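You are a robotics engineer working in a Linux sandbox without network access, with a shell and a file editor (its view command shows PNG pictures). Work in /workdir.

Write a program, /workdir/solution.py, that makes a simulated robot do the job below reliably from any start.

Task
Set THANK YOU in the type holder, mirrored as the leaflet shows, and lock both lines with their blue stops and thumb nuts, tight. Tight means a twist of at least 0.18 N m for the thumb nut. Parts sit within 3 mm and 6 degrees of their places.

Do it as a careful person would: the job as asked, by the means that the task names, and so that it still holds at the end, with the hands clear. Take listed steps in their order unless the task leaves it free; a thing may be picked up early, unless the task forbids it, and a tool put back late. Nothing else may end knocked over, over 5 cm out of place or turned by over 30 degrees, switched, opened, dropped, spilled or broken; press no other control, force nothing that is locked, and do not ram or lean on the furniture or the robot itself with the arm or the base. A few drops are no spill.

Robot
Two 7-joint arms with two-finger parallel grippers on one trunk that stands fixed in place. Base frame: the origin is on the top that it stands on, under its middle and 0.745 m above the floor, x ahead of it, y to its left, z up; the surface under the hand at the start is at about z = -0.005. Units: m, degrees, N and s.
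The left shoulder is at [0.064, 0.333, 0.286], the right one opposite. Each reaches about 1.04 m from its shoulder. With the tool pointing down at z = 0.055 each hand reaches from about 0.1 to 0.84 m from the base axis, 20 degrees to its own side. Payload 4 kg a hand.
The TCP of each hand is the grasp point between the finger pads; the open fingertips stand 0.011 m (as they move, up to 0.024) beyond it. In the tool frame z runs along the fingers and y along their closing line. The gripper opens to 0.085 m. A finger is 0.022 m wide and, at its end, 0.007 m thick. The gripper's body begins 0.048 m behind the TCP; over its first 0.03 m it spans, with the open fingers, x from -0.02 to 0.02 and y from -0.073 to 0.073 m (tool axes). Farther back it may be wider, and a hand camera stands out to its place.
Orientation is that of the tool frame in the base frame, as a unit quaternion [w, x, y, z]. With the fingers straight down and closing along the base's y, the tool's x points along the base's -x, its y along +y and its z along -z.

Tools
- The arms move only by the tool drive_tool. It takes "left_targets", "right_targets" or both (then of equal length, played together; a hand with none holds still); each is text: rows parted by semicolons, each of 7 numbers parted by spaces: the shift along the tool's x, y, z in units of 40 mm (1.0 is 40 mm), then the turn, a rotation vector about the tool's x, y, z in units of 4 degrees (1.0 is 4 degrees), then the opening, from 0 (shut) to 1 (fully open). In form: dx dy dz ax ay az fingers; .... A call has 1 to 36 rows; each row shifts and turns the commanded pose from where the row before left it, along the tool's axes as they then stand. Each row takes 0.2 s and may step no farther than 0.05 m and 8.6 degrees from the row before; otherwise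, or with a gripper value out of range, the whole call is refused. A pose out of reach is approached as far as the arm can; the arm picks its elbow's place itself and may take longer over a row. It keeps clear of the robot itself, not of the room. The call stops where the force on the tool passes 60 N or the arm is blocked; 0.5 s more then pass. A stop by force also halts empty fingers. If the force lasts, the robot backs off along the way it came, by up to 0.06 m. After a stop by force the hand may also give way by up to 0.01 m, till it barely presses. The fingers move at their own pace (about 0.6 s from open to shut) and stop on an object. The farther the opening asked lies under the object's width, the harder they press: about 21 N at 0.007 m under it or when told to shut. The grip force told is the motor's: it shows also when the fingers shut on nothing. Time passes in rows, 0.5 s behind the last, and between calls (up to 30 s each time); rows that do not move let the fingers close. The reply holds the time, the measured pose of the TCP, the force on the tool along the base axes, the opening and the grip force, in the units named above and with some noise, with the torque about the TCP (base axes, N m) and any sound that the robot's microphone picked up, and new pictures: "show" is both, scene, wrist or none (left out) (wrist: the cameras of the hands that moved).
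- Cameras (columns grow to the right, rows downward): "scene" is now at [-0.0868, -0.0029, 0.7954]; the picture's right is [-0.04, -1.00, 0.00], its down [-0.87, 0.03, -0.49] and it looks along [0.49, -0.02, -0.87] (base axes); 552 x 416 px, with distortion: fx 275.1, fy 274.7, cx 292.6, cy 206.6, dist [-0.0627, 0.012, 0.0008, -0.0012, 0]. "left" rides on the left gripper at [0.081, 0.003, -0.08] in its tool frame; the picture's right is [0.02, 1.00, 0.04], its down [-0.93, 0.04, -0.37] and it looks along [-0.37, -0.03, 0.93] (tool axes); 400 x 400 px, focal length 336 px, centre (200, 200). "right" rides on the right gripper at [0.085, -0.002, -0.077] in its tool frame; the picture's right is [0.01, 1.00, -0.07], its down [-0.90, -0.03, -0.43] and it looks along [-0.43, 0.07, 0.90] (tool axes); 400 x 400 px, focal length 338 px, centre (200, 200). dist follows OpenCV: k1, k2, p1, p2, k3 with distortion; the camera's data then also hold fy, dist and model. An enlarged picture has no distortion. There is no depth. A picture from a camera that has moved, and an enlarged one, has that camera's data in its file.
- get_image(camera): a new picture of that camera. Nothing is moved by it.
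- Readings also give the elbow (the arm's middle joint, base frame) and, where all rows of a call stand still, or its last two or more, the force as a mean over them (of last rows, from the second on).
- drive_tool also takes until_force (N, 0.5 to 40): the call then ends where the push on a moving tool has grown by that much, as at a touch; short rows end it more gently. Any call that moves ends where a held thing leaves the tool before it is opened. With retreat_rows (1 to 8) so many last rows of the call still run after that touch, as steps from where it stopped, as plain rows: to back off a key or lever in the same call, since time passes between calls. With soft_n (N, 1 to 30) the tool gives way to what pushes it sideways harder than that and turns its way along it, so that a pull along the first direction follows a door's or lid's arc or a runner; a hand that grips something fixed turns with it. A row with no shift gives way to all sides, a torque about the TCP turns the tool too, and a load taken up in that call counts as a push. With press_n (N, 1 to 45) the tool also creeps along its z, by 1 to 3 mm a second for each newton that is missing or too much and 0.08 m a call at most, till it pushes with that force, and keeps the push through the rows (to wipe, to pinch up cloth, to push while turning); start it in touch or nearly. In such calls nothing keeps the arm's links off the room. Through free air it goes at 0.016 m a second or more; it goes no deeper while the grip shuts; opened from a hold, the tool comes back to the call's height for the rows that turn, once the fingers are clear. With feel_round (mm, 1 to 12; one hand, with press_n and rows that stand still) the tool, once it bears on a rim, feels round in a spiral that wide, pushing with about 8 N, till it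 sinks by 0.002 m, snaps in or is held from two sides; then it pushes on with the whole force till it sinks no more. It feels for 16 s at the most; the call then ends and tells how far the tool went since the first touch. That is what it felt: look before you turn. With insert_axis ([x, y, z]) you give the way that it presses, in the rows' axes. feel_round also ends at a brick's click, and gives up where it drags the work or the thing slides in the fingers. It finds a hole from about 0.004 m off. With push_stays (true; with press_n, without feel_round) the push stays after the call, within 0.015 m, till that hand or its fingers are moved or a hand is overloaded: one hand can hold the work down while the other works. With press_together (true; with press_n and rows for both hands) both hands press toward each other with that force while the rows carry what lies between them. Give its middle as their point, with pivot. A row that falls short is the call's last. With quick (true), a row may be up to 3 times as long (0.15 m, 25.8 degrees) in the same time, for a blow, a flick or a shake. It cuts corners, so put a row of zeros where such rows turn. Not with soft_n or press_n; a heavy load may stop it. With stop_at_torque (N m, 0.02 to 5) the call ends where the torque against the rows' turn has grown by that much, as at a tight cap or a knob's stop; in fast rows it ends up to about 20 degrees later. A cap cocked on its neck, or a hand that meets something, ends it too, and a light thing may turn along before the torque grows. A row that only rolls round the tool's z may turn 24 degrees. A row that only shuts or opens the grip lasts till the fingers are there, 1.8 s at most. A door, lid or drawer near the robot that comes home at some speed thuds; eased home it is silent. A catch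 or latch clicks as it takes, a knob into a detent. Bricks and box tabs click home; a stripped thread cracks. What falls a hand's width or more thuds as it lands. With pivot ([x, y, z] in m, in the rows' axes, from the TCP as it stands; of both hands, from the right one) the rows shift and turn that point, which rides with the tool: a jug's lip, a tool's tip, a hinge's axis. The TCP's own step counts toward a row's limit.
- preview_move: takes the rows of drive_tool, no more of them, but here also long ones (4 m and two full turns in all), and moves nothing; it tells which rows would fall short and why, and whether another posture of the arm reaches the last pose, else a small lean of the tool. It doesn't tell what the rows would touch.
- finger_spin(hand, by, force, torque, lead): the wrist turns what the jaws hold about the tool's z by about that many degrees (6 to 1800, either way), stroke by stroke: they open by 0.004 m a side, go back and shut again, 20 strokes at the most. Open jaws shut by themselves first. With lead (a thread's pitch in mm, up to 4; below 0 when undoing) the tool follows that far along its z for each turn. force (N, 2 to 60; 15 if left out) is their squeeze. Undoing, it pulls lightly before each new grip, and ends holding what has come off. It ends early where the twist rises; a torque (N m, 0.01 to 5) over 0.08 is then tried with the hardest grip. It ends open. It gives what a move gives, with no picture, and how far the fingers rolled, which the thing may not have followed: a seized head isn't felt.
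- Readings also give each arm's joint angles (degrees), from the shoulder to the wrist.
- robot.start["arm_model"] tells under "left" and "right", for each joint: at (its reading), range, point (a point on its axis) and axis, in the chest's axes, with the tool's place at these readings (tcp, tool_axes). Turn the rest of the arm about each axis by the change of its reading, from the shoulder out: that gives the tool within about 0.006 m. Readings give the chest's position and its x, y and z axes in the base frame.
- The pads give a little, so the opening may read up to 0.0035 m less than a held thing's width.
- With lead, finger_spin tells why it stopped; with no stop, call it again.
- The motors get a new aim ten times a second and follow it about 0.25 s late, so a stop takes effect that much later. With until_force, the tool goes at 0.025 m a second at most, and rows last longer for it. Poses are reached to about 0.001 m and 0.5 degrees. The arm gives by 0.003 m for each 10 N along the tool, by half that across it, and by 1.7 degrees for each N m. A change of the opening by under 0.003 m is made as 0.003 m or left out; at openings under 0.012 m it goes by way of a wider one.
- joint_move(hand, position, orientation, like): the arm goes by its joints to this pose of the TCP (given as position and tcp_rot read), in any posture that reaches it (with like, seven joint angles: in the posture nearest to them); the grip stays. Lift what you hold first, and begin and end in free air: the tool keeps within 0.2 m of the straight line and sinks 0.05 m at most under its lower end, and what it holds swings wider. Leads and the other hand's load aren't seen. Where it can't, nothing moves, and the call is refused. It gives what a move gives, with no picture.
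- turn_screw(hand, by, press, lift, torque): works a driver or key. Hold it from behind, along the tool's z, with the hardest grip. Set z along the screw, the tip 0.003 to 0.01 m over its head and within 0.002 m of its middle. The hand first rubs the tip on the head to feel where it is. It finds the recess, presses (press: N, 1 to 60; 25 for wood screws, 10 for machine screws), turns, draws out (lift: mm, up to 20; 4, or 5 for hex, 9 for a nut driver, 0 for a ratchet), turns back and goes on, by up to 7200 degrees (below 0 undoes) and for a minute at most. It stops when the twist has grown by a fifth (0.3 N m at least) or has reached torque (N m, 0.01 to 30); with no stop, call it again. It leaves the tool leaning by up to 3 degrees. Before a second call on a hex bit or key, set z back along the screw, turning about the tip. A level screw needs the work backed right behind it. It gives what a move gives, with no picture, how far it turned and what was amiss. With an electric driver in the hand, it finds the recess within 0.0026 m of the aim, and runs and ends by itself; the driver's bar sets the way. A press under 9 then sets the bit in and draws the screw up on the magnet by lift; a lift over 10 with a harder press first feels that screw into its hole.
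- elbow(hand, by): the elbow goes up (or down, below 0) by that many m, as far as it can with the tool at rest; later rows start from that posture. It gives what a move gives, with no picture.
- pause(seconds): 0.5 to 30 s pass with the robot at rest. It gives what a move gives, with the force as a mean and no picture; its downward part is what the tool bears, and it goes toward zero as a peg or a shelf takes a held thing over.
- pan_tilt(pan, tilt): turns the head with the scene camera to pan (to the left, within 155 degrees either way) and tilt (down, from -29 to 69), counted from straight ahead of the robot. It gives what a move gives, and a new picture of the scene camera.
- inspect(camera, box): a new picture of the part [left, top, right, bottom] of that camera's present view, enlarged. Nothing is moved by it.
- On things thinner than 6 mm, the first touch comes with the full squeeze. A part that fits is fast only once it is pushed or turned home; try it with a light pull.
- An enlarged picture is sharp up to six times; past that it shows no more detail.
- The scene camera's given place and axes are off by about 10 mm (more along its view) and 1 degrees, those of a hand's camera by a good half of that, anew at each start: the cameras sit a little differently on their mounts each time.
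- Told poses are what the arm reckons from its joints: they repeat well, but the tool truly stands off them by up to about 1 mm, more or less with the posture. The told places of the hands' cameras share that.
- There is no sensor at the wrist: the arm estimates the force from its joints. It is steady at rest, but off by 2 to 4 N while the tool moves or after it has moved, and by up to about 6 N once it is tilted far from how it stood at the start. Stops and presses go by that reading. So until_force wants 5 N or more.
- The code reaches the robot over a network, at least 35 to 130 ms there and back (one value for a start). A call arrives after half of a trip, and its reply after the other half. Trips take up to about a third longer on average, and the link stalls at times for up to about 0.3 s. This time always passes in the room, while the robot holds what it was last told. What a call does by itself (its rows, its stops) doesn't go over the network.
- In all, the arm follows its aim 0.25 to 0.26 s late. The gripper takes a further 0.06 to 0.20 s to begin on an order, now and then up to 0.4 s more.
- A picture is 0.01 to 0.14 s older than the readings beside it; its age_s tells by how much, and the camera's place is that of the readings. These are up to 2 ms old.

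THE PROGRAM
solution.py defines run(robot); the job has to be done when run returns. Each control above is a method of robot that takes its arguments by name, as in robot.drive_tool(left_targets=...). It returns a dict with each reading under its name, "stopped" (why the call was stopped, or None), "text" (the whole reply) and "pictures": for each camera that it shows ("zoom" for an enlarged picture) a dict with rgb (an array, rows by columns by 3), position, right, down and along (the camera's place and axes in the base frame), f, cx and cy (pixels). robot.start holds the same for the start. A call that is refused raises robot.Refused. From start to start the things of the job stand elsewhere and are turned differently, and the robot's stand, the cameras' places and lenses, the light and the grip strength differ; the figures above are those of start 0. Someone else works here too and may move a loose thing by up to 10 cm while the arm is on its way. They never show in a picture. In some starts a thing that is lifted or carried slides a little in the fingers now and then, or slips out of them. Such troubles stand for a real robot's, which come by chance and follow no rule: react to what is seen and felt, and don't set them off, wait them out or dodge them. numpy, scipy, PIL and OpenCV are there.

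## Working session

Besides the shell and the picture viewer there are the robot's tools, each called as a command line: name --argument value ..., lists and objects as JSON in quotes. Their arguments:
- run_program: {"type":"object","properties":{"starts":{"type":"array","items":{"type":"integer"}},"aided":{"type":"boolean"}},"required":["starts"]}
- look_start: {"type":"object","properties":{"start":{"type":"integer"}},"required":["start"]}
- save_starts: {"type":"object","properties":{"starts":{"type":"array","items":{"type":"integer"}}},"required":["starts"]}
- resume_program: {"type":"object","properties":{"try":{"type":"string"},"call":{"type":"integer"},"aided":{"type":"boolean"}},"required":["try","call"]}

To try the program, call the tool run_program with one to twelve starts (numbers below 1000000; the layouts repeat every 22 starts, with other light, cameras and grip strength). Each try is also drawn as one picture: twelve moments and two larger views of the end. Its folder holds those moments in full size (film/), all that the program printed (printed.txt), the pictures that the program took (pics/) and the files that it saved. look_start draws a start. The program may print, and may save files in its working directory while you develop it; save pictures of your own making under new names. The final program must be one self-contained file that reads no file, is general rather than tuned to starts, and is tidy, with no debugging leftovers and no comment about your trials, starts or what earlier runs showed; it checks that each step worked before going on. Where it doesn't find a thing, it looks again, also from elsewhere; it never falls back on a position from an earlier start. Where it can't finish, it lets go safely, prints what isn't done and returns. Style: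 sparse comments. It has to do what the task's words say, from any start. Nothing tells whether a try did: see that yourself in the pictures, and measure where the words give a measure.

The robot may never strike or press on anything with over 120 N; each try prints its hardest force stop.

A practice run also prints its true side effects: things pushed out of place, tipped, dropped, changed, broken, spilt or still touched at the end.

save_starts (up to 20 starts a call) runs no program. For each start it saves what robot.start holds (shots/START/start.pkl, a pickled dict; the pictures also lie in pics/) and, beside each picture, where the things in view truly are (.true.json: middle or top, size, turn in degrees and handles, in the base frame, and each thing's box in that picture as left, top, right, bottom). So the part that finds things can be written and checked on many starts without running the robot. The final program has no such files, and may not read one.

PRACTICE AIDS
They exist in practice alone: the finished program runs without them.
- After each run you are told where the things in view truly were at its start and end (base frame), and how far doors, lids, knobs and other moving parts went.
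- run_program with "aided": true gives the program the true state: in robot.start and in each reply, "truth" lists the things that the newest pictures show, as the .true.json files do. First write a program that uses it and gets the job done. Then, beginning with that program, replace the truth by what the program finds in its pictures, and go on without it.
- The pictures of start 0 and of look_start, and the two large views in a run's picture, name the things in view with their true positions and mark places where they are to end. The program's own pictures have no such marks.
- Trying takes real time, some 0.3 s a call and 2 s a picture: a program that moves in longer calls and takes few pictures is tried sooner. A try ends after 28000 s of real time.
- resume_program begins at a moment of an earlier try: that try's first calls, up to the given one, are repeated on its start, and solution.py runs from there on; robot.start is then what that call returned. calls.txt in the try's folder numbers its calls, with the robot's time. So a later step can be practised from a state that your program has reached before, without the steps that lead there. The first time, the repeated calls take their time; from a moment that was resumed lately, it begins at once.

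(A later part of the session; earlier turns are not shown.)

```bash
cd /workdir && cat dev/src/i_look.py
```

```text
# ---------------------------------------------------------------- looking round

CALIBRATION_VIEWS = [(-85, 0.24, (0.03, 0), (0, 0)), (-45, 0.32, (-0.05, 0), (0.35, 0)),
                     (0, 0.24, (0, -0.03), (-0.5, 0)), (0, 0.24, (0, 0), (0.3, 0)),
                     (45, 0.32, (0.06, 0), (0, 0.4)), (85, 0.24, (-0.02, 0), (0, 0))]


class Unfinished(Exception):
    """The job cannot go on."""


class Scout:
    """Moves the arms through free air and finds out where things are."""

    def __init__(self, robot):
        self.robot = robot
        self.arms = [Arm(robot, "left"), Arm(robot, "right")]
        self.world = World(self.arms)
        self.arm = self.lost = None

    def get_ready(self):
        """Lifts both hands over everything on the table."""
        for arm in self.arms:
            polar = to_polar(arm.base, arm.aim)
            polar[2] = max(polar[2], TALLEST + 0.08)
            arm.drive([from_polar(arm.base, polar)])
            polar[1:3] = 0.4, TALLEST + 0.15
            arm.drive([from_polar(arm.base, polar)], gap=0.03)
            polar[3:] = 0
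            arm.take_posture(from_polar(arm.base, polar + [20 * arm.sign, 0, 0, 0, 0, 0]))

    def use(self, arm):
        """Makes an arm the working one, with the other out of its way."""
        if not arm.working:
            self.arm = other = self.arms[arm is self.arms[0]]
            self.travel(other.park)
            self.arm, arm.working, other.working = arm, True, False
        if arm.holder is None and self.world.slots:
            self.calibrate()

    def travel(self, goal, load=None):
        """Goes through free air to a pose."""
        with suppress(Setback, self.robot.Refused):
            self.unwind(load)
        self.follow_route(goal, load)

    def unwind(self, load):
        """Turns back a wrist or shoulder that has wound itself round, high up and where it is straight."""
        arm = self.arm
        flipped = abs(arm.joints[4]) > 115 and (load is None or abs(arm.joints[6]) > 172)
        if flipped or abs(arm.joints[2]) > 90:
            swing, *_, heading = to_polar(arm.base, arm.aim)
            swing = arm.sign * np.clip(arm.sign * swing, -30, 110)
            heading = np.copysign(90, heading if abs(heading) > 90 else arm.sign * arm.joints[6])
            for attitude in [(-60, heading), (0, 0)] if flipped else [(0, 0)]:
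                tool = from_polar(arm.base, [swing, 0.31, TALLEST + 0.15, 0, *attitude])
                self.follow_route(tool, load)
                arm.take_posture(tool)

    def follow_route(self, goal, load):
        arm, obstacles = self.arm, self.world.obstacles(self.arm)
        drops = () if load is None else self.world.map.beyond()
        route = plan_route(arm.base, arm.aim, goal, obstacles, max(arm.gap, arm.opening), load, drops)
        if route is None:
            self.world.failures.append((arm, goal))
            raise Setback("there is no clear way")
        for first in range(0, len(route), 30):
            arm.drive(route[first:first + 30])
            arm.raise_elbow()

    def stands(self, target, distances):
        """Safe tool poses that look at a point, their cameras' poses and the costs of going there."""
        arm, obstacles = self.arm, self.world.obstacles(self.arm)
        tools = np.concatenate([viewpoints(arm, target, distance) for distance in distances])
        cameras = tools @ arm.mount()
        cost = strain(arm.base, tools) + 100 * abs(length(cameras[:, :3, 3] - target) - distances[0])
        cost += 0.08 * abs(to_polar(arm.base, tools) - to_polar(arm.base, arm.aim))[:, 5]
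        cost += 0.1 * lean_of(tools)
        safe = (np.isfinite(cost) & (obstacles.arm_clearance(arm.base, tools, arm.gap) > 0.03)
                & (obstacles.clearance(tools, finger_balls(arm.gap)[::5]) > 0.025))
        return tools[safe], cameras[safe], cost[safe]

    def look(self, target, distances, direction=-Z, heading=None, size=0.02):
        """Points the hand's camera at a target, as nearly along a direction as it can."""
        tools, cameras, cost = self.stands(target, distances)
        cost += np.degrees(np.arccos(np.clip(unit(target - cameras[:, :3, 3]) @ unit(direction), -1, 1)))
        if heading is not None and len(tools):
            cost += 0.6 * abs(to_polar(self.arm.base, tools)[:, 5] - heading)
        clear = (k for k in np.argsort(cost) if not screened(
            target + size * CUBE[1::3], cameras[k, :3, 3], self.world.screens(self.arm, tools[k])).any())
        for k in itertools.islice(clear, 4):
            with suppress(Setback):
                self.travel(tools[k])
                return True
        return False

    def photo(self):
        return self.arm.photo().behind(self.world.screens(self.arm, self.arm.pose))

    def close_up(self, point, radius=0.045):
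        arm, world = self.arm, self.world
        walls = moved(shifted(arm.holder, -1.5 * MM * Z), world.holder_model.boxes)
        return arm.close_up(point, radius).behind(world.screens(arm, arm.pose) + walls)

    def scene_views(self):
        yield View(self.robot.get_image(camera="scene")["pictures"]["scene"])
        for pan in (0, -60, 60, -120, 120):
            yield View(self.robot.pan_tilt(pan=pan, tilt=60)["pictures"]["scene"])

    def find_holder(self, first_view):
        """Spots the holder with the head's camera, and makes sure of it with a hand's."""
        for scene in itertools.chain([first_view], self.scene_views()):
            for likeness, pose in spot_holder(scene, [0.25, 0, 0.012], 0.7, 0.004):
                if likeness > 0.45 and self.confirm_holder(apply(pose, HOLDER_MIDDLE)):
                    return
        raise Unfinished("the type holder was not found")

    def confirm_holder(self, middle):
        for arm in sorted(self.arms, key=lambda arm: abs(length(middle - arm.base) - 0.42)):
            self.use(arm)
            for distances, size in (([0.48, 0.52], 0.04), ([0.56, 0.52, 0.6], 0.015)):
                if self.look(middle, distances, size=size):
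                    view = self.photo()
                    rough = spot_holder(view, middle, 0.06, 0.002)[0][1]
                    found = track_holder(view, holder_model(USUAL_SCALE), rough)
                    if found.share > 0.7:
                        middle = view.at_height(apply(found.pose, HOLDER_MIDDLE), middle[2])
                        axes = turn(Z, bearing(found.pose[:, 0]))
                        self.world.holder = frame(middle, axes) @ frame(-HOLDER_MIDDLE)
                        return True
        return False

    def find_leaflet(self):
        """Looks beside the holder for the leaflet, which stands tall, and gives the pictures."""
        for side in turn(Z, [0, 180, 90, -90]):
            axes, views = self.world.holder[:3, :3] @ side, []
            for along in (-0.08, 0.02, 0.12):
                target = apply(self.world.holder, HOLDER_MIDDLE) + axes @ [along, 0.25, 0.12]
                if self.look(target, [0.5, 0.45, 0.4], axes @ [0, 0.6, -1], size=0.06):
                    views.append(self.photo())
            if self.note_leaflet(views, 0, 0.02):
                return views
        return []

    def note_leaflet(self, views, table, margin):
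        for view in views:
            view.correct(self.arm.fix)
        found = find_leaflet(views, table)
        if found:
            self.world.leaflet = [(pose, half + margin) for pose, half in leaflet_boxes(*found)]
        return found

    def calibrate(self):
        """Learns how the working arm's camera truly sits: from views of the holder, then also from
        its height as felt, then also from where the fingers show."""
        arm, world, shots = self.arm, self.world, []
        arm.gap = 0.035
        for heading, distance, aside, slant in CALIBRATION_VIEWS:
            target = apply(world.holder, HOLDER_MIDDLE + [*aside, 0])
            if self.look(target, [distance, distance + 0.05], world.holder[:3, :3] @ [*slant, -1], heading):
                shots.append((self.photo().behind(world.part_boxes()), arm.pose, arm.opening))
        holder, scale, finger = world.holder, world.scale, None
        doubt = [1.5 * MM] * 3 + [0, 0, 0.003, 0] if world.slots else [0.03] * 3 + [0, 0, 0.1, 0.1]
        for aid in (None, None, "touch", "fingers", "fingers"):
            if aid == "touch":
                rise = self.feel_holder(holder)
                if abs(rise) < min(4 * doubt[2], 0.012):
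                    holder, doubt[2] = shifted(holder, rise * Z), 0
            if aid == "fingers":
                offset = np.median([finger_offset(*shot) for shot in shots], 0)
                if length(offset) < 3 * MM:
                    finger = apply(inverse(arm.told_mount), PAD), apply(inverse(arm.mount()), PAD + offset)
            sightings = [(view, track_holder(view, holder_model(scale), holder)) for view, _, _ in shots]
            sightings = [pair for pair in sightings if pair[1].share > 0.68]
            if len(sightings) < 2:
                raise Setback("the holder does not show clearly")
            arm.fix, holder, scale = fit_camera(sightings, holder, scale, doubt, finger)
            for view, _, _ in shots:
                view.correct(arm.fix)
        arm.holder = holder
        return scale

    def feel_holder(self, holder):
        """How much higher than it looks the fingertips find the rib between the holder's channels."""
        arm, obstacles = self.arm, self.world.obstacles(self.arm)
        arm.gap, obstacles.table = 5 * MM, holder[2, 3]
        fingers, axes = finger_balls(arm.gap), viewpoints(arm, holder[:3, 3], 0)[:, :3, :3]
        points = apply(frame(axes=axes), fingers[:, :3])
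        tips = np.sum(points * softmax(-points[..., 2:] / (0.3 * MM), axis=1), 1)
        rib = apply(holder, (np.outer([-15, -50, -85, -140], X) + 6 * Z) * MM)
        tools = frame(rib[:, None] - tips, axes).reshape(-1, 4, 4)
        costs = self.world.costs(arm, tools, [arm.gap], obstacles, 1)
        for tool in tools[variety(tools, costs)[:3]]:
            with suppress(Setback):
                self.travel(shifted(tool, 0.06 * Z))
                arm.drive([shifted(tool, 8 * MM * Z)], step=0.012)
                touch = arm.feel(shifted(tool, -0.02 * Z))
                arm.drive([shifted(tool, 0.06 * Z)], step=0.012)
                if touch is not None:
                    return Obstacles(holder[2, 3]).clearance(touch, fingers)
        return np.inf

    def get_bearings(self):
        world = self.world
        first_view = next(self.scene_views())
        self.get_ready()
        self.find_holder(first_view)
        leaflet_views = self.find_leaflet()
        world.table = 0.05
        world.scale = retry(self.calibrate, 2)
        world.holder, world.holder_model = self.arm.holder, holder_model(world.scale)
        world.table = world.holder[2, 3] - BODY_HEIGHT * world.scale * MM
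        self.note_leaflet(leaflet_views, world.table, 0.003)
        world.shapes = make_shapes(world.scale)
        world.slots = make_slots(world.shapes, world.scale)
        world.map = TableMap(apply(world.holder, HOLDER_MIDDLE) * [1, 1, 0] + world.table * Z)
        self.survey(world.all_found, self.likely_cells(), 0.42)

    def likely_cells(self, beyond=0.0):
        """Weights for the search: high on the stretch of table along the holder."""
        world = self.world
        x, y, _ = np.moveaxis(apply(inverse(world.holder), world.map.cells) - HOLDER_MIDDLE, -1, 0)
        weights = np.where((abs(x) < 0.46) & (abs(y + 0.03) < 0.24), 1.2 - world.map.range, beyond)
        fixed = Obstacles(-1, world.leaflet, world.rods(self.arm))
        return weights * (world.map.range < 0.64) * (fixed.distance(world.map.cells + 0.01 * Z) > 0.02)

    def survey(self, satisfied, weights, distance):
        """Looks over the weighted cells of the table for parts, till it is satisfied."""
        cells, weights = self.world.map.cells[::2, ::2] + 0.012 * Z, weights[::2, ::2].copy()
        skipped, doubtful = np.zeros(weights.shape, bool), []
        self.arm.gap = 0.02
        for _ in range(16):
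            demand = ndimage.gaussian_filter(weights, 5, mode="constant") * (weights > 0) * ~skipped
            if satisfied() or demand.max() < 0.004:
                break
            target = cells[np.unravel_index(np.argmax(demand), demand.shape)]
            skipped |= length(cells - target) < 0.05
            if self.overlook(target, distance, cells[weights > 0], weights[weights > 0]):
                view = self.photo()
                self.world.map.update(view)
                self.world.board = self.world.map.board()
                weights[view.sees(cells[..., None, :] + 0.018 * CUBE[1::6], 8).all(-1)] = 0
                for point in self.new_things(view, target):
                    if not satisfied() and sum(length(point - other) < 0.015 for other in doubtful) < 3:
                        doubtful += [point] * (not self.examine(point))
        return satisfied()

    def new_things(self, view, target):
        """Where a picture shows something unknown; a second pass masks the known things next to it."""
        world, points = self.world, []
        for masked in (False, True):
            known = world.part_boxes() + moved(world.holder, world.holder_model.boxes)
            for point in small_things(view.behind(known * masked), target):
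                sight = view.at_height(point, point[2] + np.array([[-6], [0], [8]]) * MM)
                if (view.sees(point + 6 * MM * CUBE[1::6]).all() and length(point - world.holder[:3, 3]) < 0.7
                        and Obstacles(-1, world.part_boxes()).distance(sight).min() > 5 * MM
                        and not world.over_holder(point, -0.012)
                        and all(length(point - other) > 0.01 for other in points)):
                    points.append(point)
                    yield point

    def overlook(self, target, distance, cells, weights):
        """Goes where the camera has the target and as many other cells as possible in view."""
        tools, cameras, cost = self.stands(target, [distance, 0.8 * distance])
        local = apply(inverse(cameras), cells)
        u, v = local[..., 0] / local[..., 2], local[..., 1] / local[..., 2]
        steep = unit(cameras[:, None, :3, 3] - cells)[..., 2] > 0.7
        worth = weights * (0.2 + np.exp(-(length(cells - target) / 0.15) ** 2))
        covered = (abs(u) < 0.52) & (v > -0.52) & (v < 0.15) & steep
        gains = {k: (covered[k] & ~screened(cells, cameras[k, :3, 3], self.world.screens(self.arm, tools[k])))
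                 @ worth / (60 + cost[k]) for k in np.argsort(-(covered @ worth) / (60 + cost))[:120]}
        for k in sorted(gains, key=gains.get, reverse=True)[:3]:
            if gains[k] > 0:
                with suppress(Setback):
                    self.travel(tools[k])
                    return True
        return False

    def examine(self, point):
        """Looks closely at something new, and notes it if it is a part that lies on the table."""
        part = self.identify([self.close_up(point)], point)
        return part and (part.share > 0.88 or self.world.map.surrounds(part.place)) and self.note(part)

    def identify(self, views, point, expected=None, names=None):
        """The part near a point. The holder's edges can mimic a block, but a block's top is lighter."""
        world = self.world
        rim = apply(world.holder, [(x * MM, y * MM * world.scale, 0)
                                   for x in range(-150, 1, 5) for y in (-43, -9, 9, 43)])
        rims = [view.rectified(rim[None])[0][0].mean(-1)[view.sees(rim + MM * Z)] for view in views]
        neighbours = [other for other in world.parts if (expected or names) and any(other.place != point)]

        def as_dark(part, view, shades):
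            shade = np.percentile(view.rectified(part.shape.face(part.pose, Z))[0].mean(-1), 20)
            return len(shades) > 5 and shade < 1.15 * np.median(shades)

        def plausible(part):
            if any(length(part.place - other.place) < 8 * MM for other in neighbours):
                return False
            if part.shape.is_block and world.over_holder(part.place, 0.005):
                if all(as_dark(part, *pair) for pair in zip(views, rims)):
                    return False
            return any(part.shape.has_colour(view, part.pose) for view in views)

        shapes = [world.shapes[name] for name in names or world.shapes]
        part = recognise(views, point, shapes, plausible, expected, self.lost)
        if part:
            part.pose = world.grounded(part, views[0], 3 * MM if len(views) > 1 else 12 * MM)
            if Obstacles(-1, moved(world.holder, world.holder_model.boxes[:-2])).distance(part.place) < MM:
                return None
        return part

    def note(self, part):
        """Adds a part to those known, in place of what was thought to be there. It has to show
        the more clearly, the more often a closer look has found nothing at that place."""
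        world = self.world
        if not part or any(slot.part and mimics(part, slot.part) for slot in world.slots):
            return None
        if part.share < 0.62 + 0.08 * sum(length(part.place - place) < 0.015 for place in world.refuted):
            return None
        for other in world.loose_parts():
            if length((other.place - part.place)[:2]) < 0.012:
                world.parts.remove(other)
        world.parts.append(part)
        return part

    def forget(self, part):
        if part in self.world.parts:
            self.world.parts.remove(part)

    def read_letter(self, part):
        """Looks from its sides at a letter whose face was not seen, and gives what is known then."""
        eyes = []
        sides = [sign * axis for axis in part.pose[:3, 2::-1].T if abs(axis[2]) < 0.5 for sign in (1, -1)]
        for side in sides:
            if self.look(part.place, [0.22, 0.26, 0.32], -Z - side, size=0.01):
                view = self.close_up(part.place).behind(self.world.part_boxes(part))
                found = self.identify([view], part.place, names=LETTERS)
                if found and found.legible:
                    self.forget(part)
                    return self.note(found)
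                eyes.append(unit(view.eye - part.place))
        if abs(part.pose[2, 2]) < 0.5 and any(eye @ part.pose[:3, 2] > 0.3 for eye in eyes):
            turned = part.pose @ frame(axes=turn(X if abs(part.pose[2, 0]) < 0.5 else Y, [90, 180, 270]))
            part.pose = min(turned, key=lambda pose: max(eye @ pose[:3, 2] for eye in eyes))
        part.circled = True
        return part

    def find(self, shape, last_seen):
        """A loose part of that shape, or else a letter that could be it."""
        world = self.world

        def candidates():
            loose = world.loose_parts()
            return ([part for part in loose if part.shape is shape and part.legible]
                    or [part for part in loose if not part.legible and shape.name in LETTERS])

        def enough():
            return len(candidates()) >= sum(slot.shape is shape and not slot.part for slot in world.slots)

        def accounted_for():
            return enough() and (candidates()[0].legible or world.all_found())

        self.lost = None if accounted_for() else shape
        if last_seen is not None:
            self.search_near(accounted_for, last_seen)
        searches = self.searches(enough)
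        near = world.holder[:3, 3] if last_seen is None else last_seen
        while enough() or any(searches) or candidates():
            part = min(candidates(), key=lambda part: (
                part.circled, round(abs(part.shape.half[0] - shape.half[0]) / MM),
                length(part.place - near) + 3 * max(0.85 - part.share, 0)))
            if part.legible or part.circled:
                return part
            self.read_letter(part)
        raise Unfinished(f"no {shape.name} was found")

    def search_holder(self, found, near, slant):
        """Looks for parts lying on the holder. Its own edges mimic them, but not from two sides."""
        world = self.world
        points = apply(world.holder, np.outer([-20, -60, -100, -140], X * MM) + 8 * MM * Z)
        directions = [world.holder[:3, :3] @ (side * slant - Z) for side in (-1, 1)]
        for point in sorted(points, key=lambda point: length(point - near)):
            views = [self.close_up(point, 0.06).behind(world.part_boxes()) for direction in directions
                     if not found() and self.look(point, [0.22, 0.26], direction)]
            for spot in point + CUBE[1::3] * [0.013, 0.026, 0] @ world.holder[:3, :3].T:
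                part = views and not found() and self.identify(views, spot)
                if part and part.shape.fit(views[-1:], part.pose, [0.7] * 6, (5, 3, 2)).share > 0.6:
                    self.note(part)
        return found()

    def search_near(self, found, place):
        if self.world.over_holder(place, 0.02):
            self.search_holder(found, place, 0.15 * X + 0.3 * Y)
        if not found():
            self.survey(found, self.likely_cells(1) * (length(self.world.map.cells - place) < 0.16), 0.36)

    def searches(self, found):
        """Ever closer searches of the whole table for a missing part."""
        world = self.world
        yield self.survey(found, self.likely_cells(0.2), 0.42)
        yield self.search_holder(found, world.holder[:3, 3], 0.3 * X - 0.25 * Y)
        for arm in sorted(self.arms, key=lambda arm: arm is not self.arm):
            self.use(arm)
            for part in world.loose_parts():
                if not found() and self.look(part.place, [0.22, 0.28]):
                    self.note(self.identify([self.close_up(part.place)], part.place))
            yield self.survey(found, self.likely_cells(0.2), 0.32)

    def holder_in(self, view):
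        """The holder's pose as a close-up from the working arm shows it."""
        holder, model = self.arm.holder, self.world.holder_model
        fits = [model.fit([view], holder @ frame(shift * MM), [1.5, 1.5, 0.1, 0, 0, 0.1], (4, 3, 2))
                for shift in CUBE[1::3] * 1.2]
        best = max(fits, key=merit_of)
        return best.pose if best.share > 0.45 else holder

    def check_slot(self, slot, view):
        """Whether a close-up shows the slot's part in its place, or where the next can push it home."""
        world = self.world
        place = self.holder_in(view.behind(world.part_boxes())) @ slot.present_pose()
        starts = [place @ frame(1.2 * MM * step * X) for step in range(-1 if slot.on_stud else -6, 2)]
        views = [view.behind(world.part_boxes(slot.part))]
        fits = [slot.shape.fit(views, start, [2, 2, 0.1, 0.2, 0.2, 4]) for start in starts]
        found = max(fits, key=merit_of)
        if found.share < 0.62 or angle_between(found.pose, place) > 4.5 and slot.shape.name != "nut":
            return False
        stopped = any(other.on_stud for other in world.filled(slot.line))
        leeway = (3.5 if slot.short else 2.7 if stopped else 1.9) * MM
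        along, across, _ = apply(inverse(place), found.place)
        if along < -1.5 * MM and not slot.on_stud and slot.shape.name != LINES[slot.line][-1]:
            slot.short, along = slot.short - along, 0
            slot.part.pose = world.holder @ slot.present_pose()
        return np.hypot(along, across) < leeway

    def nut_height(self, slot):
        """How far a nut stands over its seat, seen from aside; None if it is not on its stud."""
        world, place = self.world, slot.part.place
        for side in (X, -Y, Y, X - Y, X + Y):
            if self.look(place, [0.2, 0.24, 0.28], world.holder[:3, :3] @ (0.8 * unit(side) - Z)):
                view = self.close_up(place)
                seat = self.holder_in(view.behind(world.part_boxes())) @ slot.pose
                views = [view.behind(world.part_boxes(slot.part))]
                found = max((slot.shape.fit(views, shifted(seat, rise * MM * Z), [1, 1, 1, 0, 0, 0])
                             for rise in np.arange(-1, LONGEST_THREAD, 0.7)), key=merit_of)
                ahead = seat[:3, 3] - view.eye
                ray = (found.place - view.eye) @ turn(Z, bearing(ahead))
                _, aside, height = ray * length(ahead[:2]) / ray[0] - ahead[2] * Z
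                if found.share > 0.55 and abs(aside) < 2 * MM and unit(ahead)[2] > -0.96:
                    return height
        return None


def retry(step, times):
    for _ in range(times - 1):
        with suppress(Setback):
            return step()
    return step()
```

```bash
cd /workdir && cat dev/src/g_arm.py dev/src/b_kin.py
```

```text
# ---------------------------------------------------------------- motion

CRUISE = 0.09
DETOURS = sorted(itertools.product((0, 0.03, 0.07, 0.12, 0.2, 0.28), (0, -0.06, 0.06, -0.14, 0.14, -0.25)),
                 key=lambda detour: detour[0] + abs(detour[1]))


class Setback(Exception):
    """A step did not work; it may be tried again."""


class Arm:
    """One arm, with the pose last commanded (aim) and its latest readings."""

    def __init__(self, robot, side):
        self.robot, self.side = robot, side
        self.sign = 1 if side == "left" else -1
        self.base = np.array(robot.start["arm_model"][side]["point"][0]) * [1, 1, 0]
        self.read(robot.start)
        self.aim, self.gap = self.pose, min(self.opening, FULL_GAP)
        picture = robot.start["pictures"].get(side) or robot.get_image(camera=side)["pictures"][side]
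        self.lens = View(picture)
        self.told_mount = inverse(self.pose) @ self.lens.told
        self.fix = np.eye(4)
        self.holder = None
        self.park = from_polar(self.base, [110 * self.sign, 0.4, TALLEST + 0.15, 0, 0, 0])
        self.working = False

    def read(self, reply):
        def reading(name):
            return np.array(reply[f"{self.side}_{name}"], float)

        axes = Rotation.from_quat(np.roll(reading("tcp_rot"), -1)).as_matrix()
        self.pose = frame(reading("position"), axes)
        self.joints, self.elbow = reading("joint angles"), reading("elbow")
        self.force, self.opening = reading("wrist_force"), float(reading("opening"))
        return reply

    def mount(self):
        return self.told_mount @ self.fix

    def rods(self):
        """Where this arm is in the other's way. The working arm is parked before the other moves."""
        tool = self.park if self.working else self.pose
        elbow = elbow_up(self.base, tool)[1] if self.working else self.elbow
        shoulder, wrist = self.base + SHOULDER_Z * Z, apply(tool, -HAND * Z)
        return [(shoulder, elbow, 0.062), (elbow, wrist, 0.06), (wrist, apply(tool, -0.04 * Z), 0.09)]

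    def rows(self, poses, step, swing):
        """Rows that lead from the aim through the poses, and the pose after each row."""
        rows, stations, here = [], [], self.aim
        for goal in poses:
            way = goal[:3, 3] - here[:3, 3]
            spin = Rotation.from_matrix(here[:3, :3].T @ goal[:3, :3]).as_rotvec()
            count = int(np.ceil(max(length(way) / step, np.degrees(length(spin)) / swing, 1)))
            for _ in range(count):
                shift = here[:3, :3].T @ way / count
                numbers = [*shift / 0.04, *np.degrees(spin) / count / 4, self.gap / FULL_GAP]
                rows.append(" ".join(f"{number:.5f}" for number in numbers))
                here = here @ nudge([*shift, *spin / count])
                stations.append(here)
        return rows, stations

    def drive(self, poses, step=0.035, swing=7.5, gap=None, touching=False, **options):
        """Drives through the poses, and tells if it stopped at a touch. In free air the arm is
        left to settle, and the next move is reckoned from where it then stands."""
        if gap is not None:
            self.gap = float(np.clip(gap, 0, FULL_GAP))
        rows, stations = self.rows([*poses] + [poses[-1]] * (0 if touching else 2), step, swing)
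        for first in range(0, len(rows), 36):
            targets = {f"{self.side}_targets": ";".join(rows[first:first + 36])}
            stopped = self.read(self.robot.drive_tool(**targets, **options))["stopped"]
            goal = stations[first:first + 36][-1]
            ended = first + 36 >= len(rows)
            miss = max(length((self.pose - goal)[:3, 3]) / (5 * MM), angle_between(self.pose, goal) / 2)
            short = miss > (1 if ended else 3)
            self.aim = self.pose if stopped or (short or ended) and not touching else goal
            if stopped and options:
                return True
            if stopped or short and not touching:
                raise Setback(stopped or f"the {self.side} arm fell short")
        return False

    def feel(self, goal):
        """Creeps toward a pose, and gives the pose at which a touch stopped it twice, if any."""
        for _ in range(5):
            before = self.pose
            if not self.drive([goal], step=0.0015, touching=True, until_force=6):
                break
            if length((self.pose - before)[:3, 3]) < 0.5 * MM:
                return self.pose
        return None

    def set_gap(self, gap):
        self.drive([self.aim] * 2, gap=gap, touching=True)

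    def raise_elbow(self):
        if abs(self.joints[2]) > 20:
            rise = elbow_up(self.base, self.pose)[1][2] - self.elbow[2]
            if rise > 0.01:
                with suppress(self.robot.Refused):
                    self.read(self.robot.elbow(hand=self.side, by=rise))

    def take_posture(self, tool):
        """Goes by the joints to a pose, in the posture that the plans reckon with."""
        like = elbow_up(self.base, tool)[0] * [-self.sign, 1, 1, 1, self.sign, 1, self.sign]
        orientation = np.roll(Rotation.from_matrix(tool[:3, :3]).as_quat(), 1)
        reply = self.read(self.robot.joint_move(hand=self.side, position=tool[:3, 3].tolist(),
                                                orientation=orientation.tolist(), like=like.tolist()))
        self.aim = self.pose if reply["stopped"] else tool

    def photo(self):
        picture = self.robot.get_image(camera=self.side)["pictures"][self.side]
        return View(picture, self.fix, hand_screens(self.pose, self.opening))

    def close_up(self, point, radius=0.045):
        """An enlarged picture of the ball of that radius round a point."""
        lens = self.lens
        lens.told = self.pose @ self.told_mount
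        lens.correct(self.fix)
        half = int(np.clip(radius * lens.pixels_per_m(point), lens.width / 12 + 1, lens.width / 2))
        u, v = np.clip(lens.project(point), half, lens.width - half).astype(int).tolist()
        reply = self.robot.inspect(camera=self.side, box=[u - half, v - half, u + half, v + half])
        return View(reply["pictures"]["zoom"], self.fix, hand_screens(self.pose, self.opening))


def plan_route(base, start, goal, obstacles, gap, load=None, drops=()):
    """The lowest clear way that rises from the start, swings round and sinks to the goal. It bends a
    little to keep off the places where a load would drop past the table."""
    ends = to_polar(base, np.stack([start, goal]))
    tips = finger_balls(gap) if load is None else np.concatenate([finger_balls(gap), load])
    low = ends[:, 2].min()
    if length((goal - start)[:2, 3]) > 0.06:
        low = max(low, obstacles.table + CRUISE * (obstacles.table < 0.1))

    def clearance(tools):
        return np.minimum(obstacles.arm_clearance(base, tools, gap), obstacles.clearance(tools, tips))

    def leg(a, b, bulge=0.0):
        change, way = b - a, length((from_polar(base, b) - from_polar(base, a))[:3, 3])
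        sweep = max(abs(change[0]) + length(change[3:5]), abs(change[0] + change[5]))
        shares = np.linspace(0, 1, int(max(sweep / 7, way / 0.03)) + 2)[1:]
        polar = a + np.outer(shares, change)
        polar[:, 1] += bulge * np.sqrt(np.sin(np.pi * shares).clip(0))
        return list(polar) if change.any() else []

    def raised(height):
        return np.where(np.arange(6) == 2, np.maximum(ends, height), ends)

    def ways():
        for lift, bulge in DETOURS:
            up, down = raised(low + lift)
            yield leg(ends[0], up) + leg(up, down, bulge) + leg(down, ends[1])
        for lift, radius in itertools.product((0.1, 0.2, 0.33), (0.45, 0.3, 0.19)):
            up, down = raised(low)
            upright = raised(low + lift)
            upright[:, [1, 3, 4, 5]] = radius, 0, 0, np.copysign(80, ends[:, 5].sum())
            yield sum(itertools.starmap(leg, itertools.pairwise([ends[0], up, *upright, down, ends[1]])), [])

    def exposure(polar):
        inland = KDTree(drops[:, :2]).query(from_polar(base, polar)[:, :2, 3])[0] if len(drops) else np.inf
        return round(np.sum(np.maximum(0.08 - inland, 0)) / 0.06)

    at_ends = clearance(np.stack([start, goal])).min() - 2 * MM
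    for needed in (0.02, 0.006):
        others = ways()
        for polar in itertools.chain(sorted(itertools.islice(others, 4), key=exposure), others):
            tools = from_polar(base, polar)
            flex = abs(elbow_up(base, tools)[0][:, 5])
            if flex.max() < 115 and clearance(tools).min() > min(needed, at_ends):
                return [*tools[:-1], goal]
    return None


def viewpoints(arm, target, distance):
    """Tool poses of many headings and leans from which the hand's camera looks at a point."""
    leans = [np.eye(3)] + [turn(turn(Z, side) @ X, lean)
                           for lean in (14, 28, 42) for side in range(0, 360, 45)]
    headings = pointing_down(bearing(target - arm.base) + np.arange(-140, 141, 20))
    axes = (np.array(leans)[:, None] @ headings).reshape(-1, 3, 3)
    return frame(target - axes @ apply(arm.mount(), distance * unit(Z - 0.08 * Y)), axes)


# ---------------------------------------------------------------- arm model

SHOULDER_Z, UPPER_ARM, FOREARM, HAND = 0.286, 0.4208, 0.3143, 0.3095
SPAN = (0.252, 0.729)
FULL_GAP, FINGER_HALF_WIDTH = 0.085, 0.011


def tip_reach(gap):
    """How far the fingertips stand beyond the TCP."""
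    return np.sqrt(0.057 ** 2 - (gap / 2 - 0.0058) ** 2) - 0.0326


def finger_balls(gap):
    """The fingers as balls (x, y, z, radius) in the tool frame."""
    y, tip = gap / 2 / MM, tip_reach(gap) / MM
    balls = [(x, y + dy, tip - dz, 0)
             for x in (-11, 11) for dy in (0, 2.5, 5, 7.5) for dz in (0, 5, 9, 13, 17, 22)]
    balls += [(x, y + dy, tip, 0) for x in (-5.5, 0, 5.5) for dy in (0, 7.5)]
    balls += [(x, y + 9, tip - dz, 5) for x in (-3, 3) for dz in (14, 22, 32)]
    balls = np.array(balls) * MM
    return np.concatenate([balls, balls * [1, -1, 1, 1]])


def hand_balls(gap):
    """Knuckles, gripper body, wrist and cameras as balls in the tool frame."""
    y = gap / 2 / MM
    balls = [(x, y + dy, -27, 12) for x in (-8, 8) for dy in (5, 20)]
    balls += [(0, 12, -66, 20), (0, min(53, y + 28), -58, 20), (0, 45, -85, 20), (50, 25, -160, 25)]
    balls += [(x, -side, z, radius) for x, side, z, radius in balls]
    balls += [(0, 0, z, 42) for z in (-110, -150, -190, -230, -270)]
    balls += [(0, 0, -310, 55), (88, 0, -92, 28), (55, 0, -120, 25)]
    return np.array(balls) * MM


def hand_screens(tool, gap):
    """Boxes round what the hand's camera sees of the gripper."""
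    y, tip = gap / 2 + 0.5 * MM, tip_reach(gap)
    side = [box((-0.0115, 0.0115), (y, y + 0.008), (-0.015, tip + MM)),
            box((-0.011, 0.011), (y, y + 0.016), (-0.025, tip - 0.007)),
            box((-0.021, 0.021), (y - 0.003, y + 0.034), (-0.04, tip - 0.034)),
            box((-0.022, 0.022), (-MM, 0.075), (-0.08, -0.036))]
    return moved(tool, side) + moved(tool @ frame(axes=turn(Z, 180)), side)


def elbow_up(base, tool):
    """Joint angles, elbow and wrist of an arm whose elbow is over its shoulder-wrist line."""
    shoulder = base + SHOULDER_Z * Z
    wrist = tool[..., :3, 3] - HAND * tool[..., :3, 2]
    way = wrist - shoulder
    cosine = (length(way) ** 2 - UPPER_ARM ** 2 - FOREARM ** 2) / (2 * UPPER_ARM * FOREARM)
    bend = np.arccos(np.clip(cosine, -1, 1))
    pitch = np.arctan2(length(way[..., :2]), way[..., 2])
    pitch -= np.arctan2(FOREARM * np.sin(bend), UPPER_ARM + FOREARM * np.cos(bend))
    swing, pitch, bend = bearing(way), np.degrees(pitch), np.degrees(bend)
    upper = turn(Z, swing) @ turn(Y, pitch)
    hand = np.swapaxes(upper @ turn(Y, bend), -1, -2) @ tool[..., :3, :3]
    twist = bearing(hand[..., :, 2])
    flex = np.degrees(np.arccos(np.clip(hand[..., 2, 2], -1, 1)))
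    roll = np.degrees(np.arctan2(-hand[..., 2, 1], hand[..., 2, 0]))
    flip = abs(twist) > 90
    joints = np.stack([swing, pitch, 0 * swing, bend, wrap(twist + 180 * flip),
                       np.where(flip, -flex, flex), wrap(roll + 180 * flip)], -1)
    return joints, shoulder + UPPER_ARM * upper[..., :, 2], wrist


def to_polar(base, tool):
    """A tool pose as the wrist's swing and radius, the TCP's height, the lean and the heading."""
    way = tool[..., :3, 3] - HAND * tool[..., :3, 2] - base
    swing = bearing(way)
    axes = turn(Z, -swing) @ tool[..., :3, :3]
    lean = unit(np.cross(-Z, axes[..., :, 2])) * lean_of(tool)[..., None]
    upright = Rotation.from_rotvec(-lean, degrees=True).as_matrix() @ axes
    return np.stack([swing, length(way[..., :2]), tool[..., 2, 3], lean[..., 0], lean[..., 1],
                     bearing(upright[..., :, 0])], -1)


def from_polar(base, polar):
    """The inverse of to_polar, with the radius drawn into the arm's span."""
    swing, radius, height, lean_x, lean_y, heading = np.moveaxis(np.asarray(polar, float), -1, 0)
    lean = Rotation.from_rotvec(np.stack([lean_x, lean_y, 0 * swing], -1), degrees=True)
    axes = turn(Z, swing) @ lean.as_matrix() @ pointing_down(heading)
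    wrist_z = height - HAND * axes[..., 2, 2]
    near, far = (np.sqrt(np.maximum(span ** 2 - (wrist_z - SHOULDER_Z) ** 2, 0.01)) for span in SPAN)
    wrist = base + turn(Z, swing)[..., :, 0] * np.clip(radius, near, far)[..., None]
    return frame(wrist + wrist_z[..., None] * Z + HAND * axes[..., :, 2], axes)


def strain(base, tool):
    """A cost that grows toward the ends of the arm's reach and is infinite beyond them."""
    joints, _, wrist = elbow_up(base, tool)
    span = length(wrist - base - SHOULDER_Z * Z)
    heading = abs(to_polar(base, tool)[..., 5])
    fine = ((span > SPAN[0] - 1e-6) & (span < SPAN[1] + 1e-6) & (heading < 165)
            & (abs(joints[..., 0]) < 150) & (abs(joints[..., 5]) < 112)
            & (length((wrist - base)[..., :2]) > 0.16))
    cost = (np.maximum(0.28 - span, 0) * 300 + np.maximum(span - 0.69, 0) * 200
            + np.maximum(heading - 100, 0) * 0.15 + np.maximum(heading - 148, 0)
            + np.maximum(abs(joints[..., 5]) - 98, 0) * 0.4)
    return np.where(fine, cost, np.inf)


class Obstacles:
    """The table, boxes (pose of the middle, half sizes) and rods (two ends and a radius)."""

    def __init__(self, table, boxes=(), rods=()):
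        self.table, self.boxes, self.rods = table, list(boxes), list(rods)

    def near(self, point, radius):
        boxes = [item for item in self.boxes if Obstacles(-1, [item]).distance(point) < radius]
        rods = [item for item in self.rods if Obstacles(-1, [], [item]).distance(point) < radius]
        return Obstacles(self.table, boxes, rods)

    def distance(self, points):
        nearest = points[..., 2] - self.table
        for pose, half in self.boxes:
            beyond = abs((points - pose[:3, 3]) @ pose[:3, :3]) - half
            outside = length(np.maximum(beyond, 0)) + np.minimum(beyond.max(-1), 0)
            nearest = np.minimum(nearest, outside)
        for start, end, radius in self.rods:
            share = np.clip((points - start) @ (end - start) / length(end - start) ** 2, 0, 1)
            nearest = np.minimum(nearest, length(points - start - share[..., None] * (end - start)) - radius)
        return nearest

    def clearance(self, tool, balls):
        return np.min(self.distance(apply(tool, balls[:, :3])) - balls[:, 3], -1)

    def arm_clearance(self, base, tool, gap):
        """Clearance of the arm and the hand, but for the fingers."""
        _, elbow, wrist = elbow_up(base, tool)
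        shares = np.linspace(0, 1, 6)[:, None]
        fore = elbow[..., None, :] * (1 - shares) + wrist[..., None, :] * shares
        upper = elbow[..., None, :] * (1 - shares / 2) + (base + SHOULDER_Z * Z) * shares / 2
        links = self.distance(np.concatenate([fore, upper], -2)).min(-1) - 0.05
        return np.minimum(links, self.clearance(tool, hand_balls(gap)))
```

```bash
cd /workdir && cat dev/src/j_job.py
```

```text
# ---------------------------------------------------------------- the job

TWIST = 0.22  # N m: the 0.18 that counts as tight, and a margin for the arm's reading
STUD_OFFSETS = np.array([0 * X, -1.2 * X, 1.2 * X, Y, -Y, -2.3 * X, 2.3 * X]) * MM
CHANNEL_OFFSETS = np.array([0 * X, -2.5 * X, -6 * X, Y - 4 * X, -Y - 4 * X, 1.5 * X]) * MM


class Job(Scout):
    """Takes each part to its place and tightens the nuts."""

    def __init__(self, robot):
        super().__init__(robot)
        self.held = self.plan = None
        self.last_seen = None

    def work(self):
        self.get_bearings()
        slots = self.world.slots
        self.complete([slot for slot in slots if not slot.on_stud])
        self.complete([slot for slot in slots if slot.shape.name != "nut"])
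        self.complete(slots)

    def complete(self, slots):
        """Fills the slots in order, then looks them all over and mends what is amiss."""
        for _ in range(3):
            for slot in slots:
                self.last_seen = None
                self.persist(slot)
            if self.audit(slots):
                return
        raise Unfinished("parts do not stay in their places")

    def persist(self, slot):
        """Sets a slot's part, and tightens it if it is a nut, starting over after each setback."""
        for _ in range(28):
            try:
                if slot.part or self.advance(slot):
                    if slot.shape.name != "nut" or slot.tight or self.tighten(slot):
                        return
            except (Setback, self.robot.Refused):
                self.recover()
        raise Unfinished(f"{slot} could not be {'tightened' if slot.part else 'set'}")

    def audit(self, slots):
        """Looks at parts that have been set; those that are not in place count as loose again."""
        world = self.world
        doubtful = [slot for slot in slots if slot.part and not slot.tight]
        self.arm.gap = 0.03
        for slant, end in itertools.product((0, 0.3, -0.3), (-45 * MM, -115 * MM)):
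            near = [slot for slot in doubtful if abs(slot.present_pose()[0, 3] - end) < 0.045]
            target = apply(world.holder, [end, 0, 0.01])
            if near and self.look(target, [0.24, 0.28], world.holder[:3, :3] @ [slant, 0.1, -1]):
                view = self.close_up(target, 0.06)
                doubtful = [slot for slot in doubtful if slot not in near or not self.check_slot(slot, view)]
        for slot in doubtful:
            slot.part = None
        return all(slot.part for slot in slots)

    def advance(self, slot):
        """Makes one move toward filling a slot, and tells if it is filled."""
        world = self.world
        later = [other for other in world.slots[world.slots.index(slot):] if other in world.filled(slot.line)]
        if later:
            if later[-1].tight:
                raise Unfinished(f"{slot} is out of place in a locked line")
            part, later[-1].part = later[-1].part, None
            return self.put_aside(part)
        part = self.find(slot.shape, self.last_seen)
        for other in world.loose_parts():
            if other is not part and world.over_holder(other.place, 0):
                return self.put_aside(other)
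        return self.move(part, lambda part: self.choose_plan(part, slot))

    def put_aside(self, part):
        return self.move(part, lambda part: self.world.plan_relay(part, self.arm))

    def choose_plan(self, part, slot):
        """Straight into the slot if that is easy enough, else by way of a free spot."""
        straight, ideal = self.world.plan_setting(part, slot, self.arm)
        if not ideal:
            raise Unfinished(f"no hand can get to the place of {slot}")
        if straight and straight.cost < ideal.cost + 30 + 100 * part.relays:
            return straight
        return self.world.plan_relay(part, ideal.arm, ideal.grip) or straight

    def move(self, part, planner):
        self.last_seen = part.place
        plan = planner(part)
        if not plan:
            return self.make_room(part)
        for graze in np.arange(4) * 0.5 * MM:
            self.use(plan.arm)
            part = self.approach(part, plan)
            around, gaps = self.world.obstacles(self.arm, part), pick_gaps(part, plan.width)
            if min(around.clearance(part.pose @ plan.grip, finger_balls(gap)) for gap in gaps) > -graze:
                break
            other = planner(part)
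            plan = other or plan
            if other and plan.arm is self.arm and angle_between(part.pose @ plan.grip, self.arm.aim) < 15:
                break
        else:
            return False
        self.pick(part, plan)
        return self.set_in() if plan.slot else self.put_down()

    def make_room(self, part):
        """For a part that cannot be gripped: opens less wide, moves a neighbour, or looks for more room."""
        world = self.world
        if not part.cramped:
            part.cramped = True
            return False
        near = [other for other in world.loose_parts() if 0 < length(other.place - part.place) < 0.07]
        for other in sorted(near, key=lambda other: length(other.place - part.place)):
            if world.plan_relay(other, self.arm):
                return self.put_aside(other)
        self.forget(part)
        between = np.mean([arm.base for arm in self.arms], 0) + 0.3 * X
        self.survey(lambda: False, 1.0 * (length(world.map.cells - between) < 0.2), 0.42)
        return False

    def approach(self, part, plan):
        """Brings the open hand over a part and measures from two sides where it is now."""
        arm, world, views = self.arm, self.world, []
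        arm.gap = max(pick_gaps(part, plan.width))
        grip, around = part.pose @ plan.grip, world.obstacles(arm)
        first = next((tool for tool in grip @ OVERLOOKS if np.isfinite(strain(arm.base, tool))
                      and around.arm_clearance(arm.base, tool, arm.gap) > 0.012
                      and around.clearance(tool, finger_balls(arm.gap)) > 0.01), None)
        try:
            for tool in [first] * (first is not None) + [grip @ BACK_OFF]:
                arm.drive([tool]) if views else self.travel(tool)
                views.insert(0, self.close_up(part.place).behind(world.part_boxes(part)))
        except Setback:
            world.failures.append((arm, grip))
            raise
        found = self.identify(views, part.place, part)
        if not found or found.shape is not part.shape or angle_between(found.pose, part.pose) > 20:
            if not found:
                world.refuted.append(part.place)
                world.shunned.append(part.place)
            self.forget(part)
            self.note(found)
            raise Setback(f"the {part.shape.name} is not as it was")
        part.pose = found.pose
        return part

    def reach_in(self, tool):
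        """Lowers the open fingers round a part."""
        self.arm.drive([tool @ frame(-0.03 * Z)], step=0.015, swing=5)
        self.arm.drive([tool], step=0.004, touching=True, until_force=9)
        if length((self.arm.pose - tool)[:3, 3]) > 2.5 * MM:
            self.world.failures.append((self.arm, tool))
            raise Setback("the fingers met something")

    def pick(self, part, plan):
        arm = self.arm
        self.reach_in(part.pose @ plan.grip)
        arm.set_gap(0)
        if abs(arm.opening - plan.width) > (1.5 if plan.slot and part.shape.name != "nut" else 3.5) * MM:
            self.world.failures.append((arm, arm.pose))
            raise Setback(f"the {part.shape.name} is not between the fingers")
        self.forget(part)
        self.held, self.plan = part, plan
        plan.grip = plan.grip @ frame(apply(inverse(part.pose @ plan.grip), arm.pose[:3, 3]) * [1, 0, 1])
        self.lift()

    def lift(self):
        self.arm.drive([shifted(self.arm.aim, 0.04 * Z)], step=0.012)

    def carry(self, pose):
        """Takes the held part through free air to a pose."""
        hull = apply(inverse(self.plan.grip), self.held.shape.hull[::2])
        self.travel(pose @ self.plan.grip, np.column_stack([hull, np.zeros(len(hull))]))

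    def check_hold(self):
        """Measures how the held part sits in the fingers, and gives the close-up."""
        arm, plan, shape = self.arm, self.plan, self.held.shape
        if arm.opening < plan.width - 4 * MM:
            raise Setback(f"the {shape.name} slipped out")
        expected = arm.pose @ inverse(plan.grip)
        view = self.close_up(expected[:3, 3] - 0.012 * Z)
        found = fit_held(shape, view, expected, arm.pose @ frame((tip_reach(plan.width) - 4 * MM) * Z))
        if found.share < 0.55:
            raise Setback(f"the {shape.name} sits askew in the fingers")
        plan.grip = inverse(found.pose) @ arm.pose
        return view.behind(moved(found.pose, shape.boxes) + self.world.part_boxes())

    def set_in(self):
        """Takes the held part into its slot, and tells if it is seen there afterwards."""
        arm, world, plan, slot = self.arm, self.world, self.plan, self.plan.slot
        line = world.filled(slot.line)
        push = max(other.short for other in [plan, *line]) - plan.short + 2.5 * MM
        gap = frame(-push * X * (not slot.on_stud))
        thread = LONGEST_THREAD * MM * (slot.shape.name == "nut")
        height = 0.021 if thread else 0.029
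        self.carry(shifted(arm.holder @ gap @ plan.goal, 0.05 * Z))
        self.last_seen = apply(arm.holder, plan.goal[:3, 3])
        for offset in STUD_OFFSETS if slot.on_stud else CHANNEL_OFFSETS:
            arm.drive([shifted(arm.holder @ gap @ plan.goal, height * Z) @ plan.grip], step=0.012, swing=4)
            holder = self.holder_in(self.check_hold())
            if not world.fits(arm, plan):
                raise Setback(f"the {slot.shape.name} has slid too far in the fingers")
            tool = holder @ shifted(gap, offset) @ plan.goal @ plan.grip
            arm.drive([shifted(tool, (height - 3 * MM) * Z)], step=0.008, swing=4)
            raised = self.lower(tool, slot.on_stud)
            if raised < max(thread, 3 * MM):
                break
            self.lift_to(tool[2, 3] + height)
        else:
            return self.mend(line)
        if not slot.on_stud:
            self.close_line(holder @ plan.goal @ plan.grip, holder[:3, 0])
        slot.part, slot.short, slot.raised = self.held, plan.short, np.clip(raised - MM, 0, thread)
        for other in [*line, slot]:
            other.short = min(other.short, plan.short)
            other.part.pose = world.holder @ other.present_pose()
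        stand = arm.pose
        self.release(RELEASE_PLAY)
        seen = self.check_slot(slot, self.close_up(slot.part.place)) or self.audit([slot])
        world.failures += [(arm, stand)] * (not seen)
        return seen

    def mend(self, line):
        """For a part that does not go in: puts it down, and sees to the parts that are in its line."""
        self.recover()
        self.complete(line)
        return False

    def lower(self, tool, firmly):
        """Lowers the held part till it bears on something, and gives the height that it falls short by."""
        depth = -1.5 * MM if firmly else 1.2 * MM
        self.arm.drive([shifted(tool, depth * Z)], step=0.0015, touching=True, until_force=6)
        return self.arm.pose[2, 3] - tool[2, 3]

    def close_line(self, home, along):
        """Slides the held part, just clear of the channel's floor, against its line and sets it down."""
        arm, press = self.arm, 0 if self.plan.short else 1.8 * MM
        arm.drive([arm.aim])
        arm.drive([shifted(home, 1.2 * MM * Z + press * along)] * 3, step=0.001, touching=True)
        reached = np.clip((arm.pose - home)[:3, 3] @ along - 0.2 * MM, -2 * MM, 2 * MM)
        arm.drive([shifted(home, reached * along - 0.3 * MM * Z)], step=0.001, touching=True)

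    def lift_to(self, z):
        self.arm.drive([shifted(self.arm.aim, max(z - self.arm.aim[2, 3], 0) * Z)], step=0.012)

    def choose_rest(self):
        """Finds a place on the table for the held part, as it now sits in the fingers."""
        plan, taker = self.plan, self.plan.taker or self.arm
        rest = self.world.plan_rest(self.arm, taker, self.held, plan.grip[None], np.zeros(1), plan.width)
        plan.goal = rest.goal if rest else self.held.pose

    def put_down(self):
        """Puts the held part on the table, to be taken up anew."""
        arm, plan, part = self.arm, self.plan, self.held
        self.carry(shifted(plan.goal, 0.04 * Z))
        planned = plan.grip
        with suppress(Setback):
            self.check_hold()
        if angle_between(planned, plan.grip) > 6:
            self.choose_rest()
            self.carry(shifted(plan.goal, 0.04 * Z))
        self.last_seen = plan.goal[:3, 3]
        arm.drive([shifted(plan.goal, 0.028 * Z) @ plan.grip], step=0.01, swing=4)
        if all(self.lower(plan.goal @ plan.grip, True) > 9 * MM for _ in range(2)):
            self.world.shunned.append(plan.goal[:3, 3])
            raise Setback("something lies where the part was to be put")
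        part.pose, part.circled, part.cramped = plan.goal, False, False
        part.relays += 1
        self.release(PICK_PLAY)
        return False

    def release(self, play):
        self.world.parts.append(self.held)
        self.held = None
        self.arm.set_gap(self.arm.opening + play)
        self.arm.drive([self.arm.aim @ BACK_OFF], step=0.012)

    def recover(self):
        """Gets the working hand empty and clear of things after a step went wrong."""
        arm, world = self.arm, self.world
        for attempt in range(5):
            with suppress(Setback, self.robot.Refused):
                if self.held:
                    arm.set_gap(0)
                    if arm.opening > 6 * MM and attempt < 3:
                        self.lift_to(world.table + 0.1)
                        self.choose_rest()
                        return self.put_down()
                    if arm.opening > 6 * MM:
                        below = shifted(arm.aim, (world.table + 0.02 - arm.aim[2, 3]) * Z)
                        arm.drive([below], step=0.004, touching=True, until_force=6)
                    self.held, self.last_seen = None, arm.pose[:3, 3] * [1, 1, 0]
                if arm.pose[2, 3] < world.table + 0.075:
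                    arm.set_gap(max(arm.gap, arm.opening + RELEASE_PLAY * (arm.gap == 0)))
                    ways = np.stack([shifted(arm.aim, 0.05 * Z), arm.aim @ BACK_OFF])
                    order = np.argsort(-world.obstacles(arm).arm_clearance(arm.base, ways, arm.gap))
                    arm.drive([ways[order[attempt % 2]]], step=0.012)
                return self.lift_to(world.table + 0.1)

    def stroke(self, plan, swing, **options):
        """Goes back with open fingers, grips the nut and turns it on. Tells if the twist stopped it."""
        def arc(last, sink):
            shares = np.linspace(0, 1, int(abs(last - angle()) / 8) + 2)[1:]
            turns = turn(Z, angle() + shares * (last - angle()))
            return plan.goal @ frame(-sink * np.outer(shares, Z), turns) @ plan.grip

        def angle():
            return bearing((inverse(plan.goal) @ arm.aim @ inverse(plan.grip))[:, 0])

        arm, (start, end) = self.arm, plan.sweep
        arm.drive(arc(start, 0), swing=8.4)
        idle = arm.force
        arm.set_gap(0)
        if abs(arm.opening - plan.width) > 3.5 * MM:
            raise Setback("the nut is not between the fingers")
        push = arm.force - idle
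        lead = THREAD_PITCH * MM * (start - end) / 360
        stalled = arm.drive(arc(end, lead), swing=swing, touching=True, **options)
        push += arm.force
        arm.set_gap(plan.width + SPIN_PLAY)
        # The nut pushes the gripping hand toward its true axis.
        plan.goal = shifted(plan.goal, np.clip(push - arm.force, -8, 8) * [1, 1, 0] * 0.035 * MM)
        return stalled

    def work_nut(self, plan):
        """Turns a nut down as far as it stands over its seat. On the seat it is wrung as far as the
        fingers can, and this tells if it twice bore the twist."""
        arm, slot, bore = self.arm, plan.slot, False
        arm.gap = plan.width + SPIN_PLAY
        self.travel(arm.holder @ slot.pose @ plan.grip @ frame(-0.03 * Z))
        plan.goal = self.holder_in(self.close_up(slot.part.place).behind(self.world.part_boxes())) @ slot.pose
        self.reach_in(plan.goal @ plan.grip)
        turns, swing = slot.raised / (THREAD_PITCH * MM) + 0.4, 8.4
        if slot.raised < 1.5 * MM:
            stalls = (self.stroke(plan, 4.2, stop_at_torque=TWIST) for _ in range(10))
            bore = any(stalls) and any(stalls)
            turns, swing = 0.7, 4.2
        for _ in range(int(np.ceil(360 * turns / np.ptp(plan.sweep)))):
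            self.stroke(plan, swing)
        arm.drive([arm.aim @ BACK_OFF], step=0.012)
        return bore

    def tighten(self, slot):
        """Works a nut till it has borne the twist and is seen to have sunk no farther."""
        plan = self.world.plan_strokes(slot, self.arm)
        if not plan:
            raise Unfinished(f"no hand can turn {slot}")
        self.use(plan.arm)
        bore = False
        for _ in range(6):
            height = self.nut_height(slot)
            if height is None:
                slot.part = None
                return False
            if bore and abs(height - slot.raised) < 0.3 * THREAD_PITCH * MM:
                slot.tight = True
                return True
            slot.raised = height
            bore = self.work_nut(plan)
        return False

    def stand_clear(self):
        if self.arm:
            self.recover()
            with suppress(Setback, self.robot.Refused):
                polar = to_polar(self.arm.base, self.arm.aim)
                polar[1:5] = 0.4, TALLEST + 0.1, 0, 0
                self.travel(from_polar(self.arm.base, polar))

    def undone(self):
        return [f"{slot} is not {'tight' if slot.part else 'set'}" for slot in self.world.slots
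                if not slot.part or slot.shape.name == "nut" and not slot.tight] or ["nothing is set"]


def run(robot):
    job = Job(robot)
    try:
        job.work()
        print("THANK YOU is set and both lines are locked.")
    except Exception as reason:
        print(f"Stopped because {reason}. Not done: {'; '.join(job.undone())}.")
    finally:
        job.stand_clear()
```

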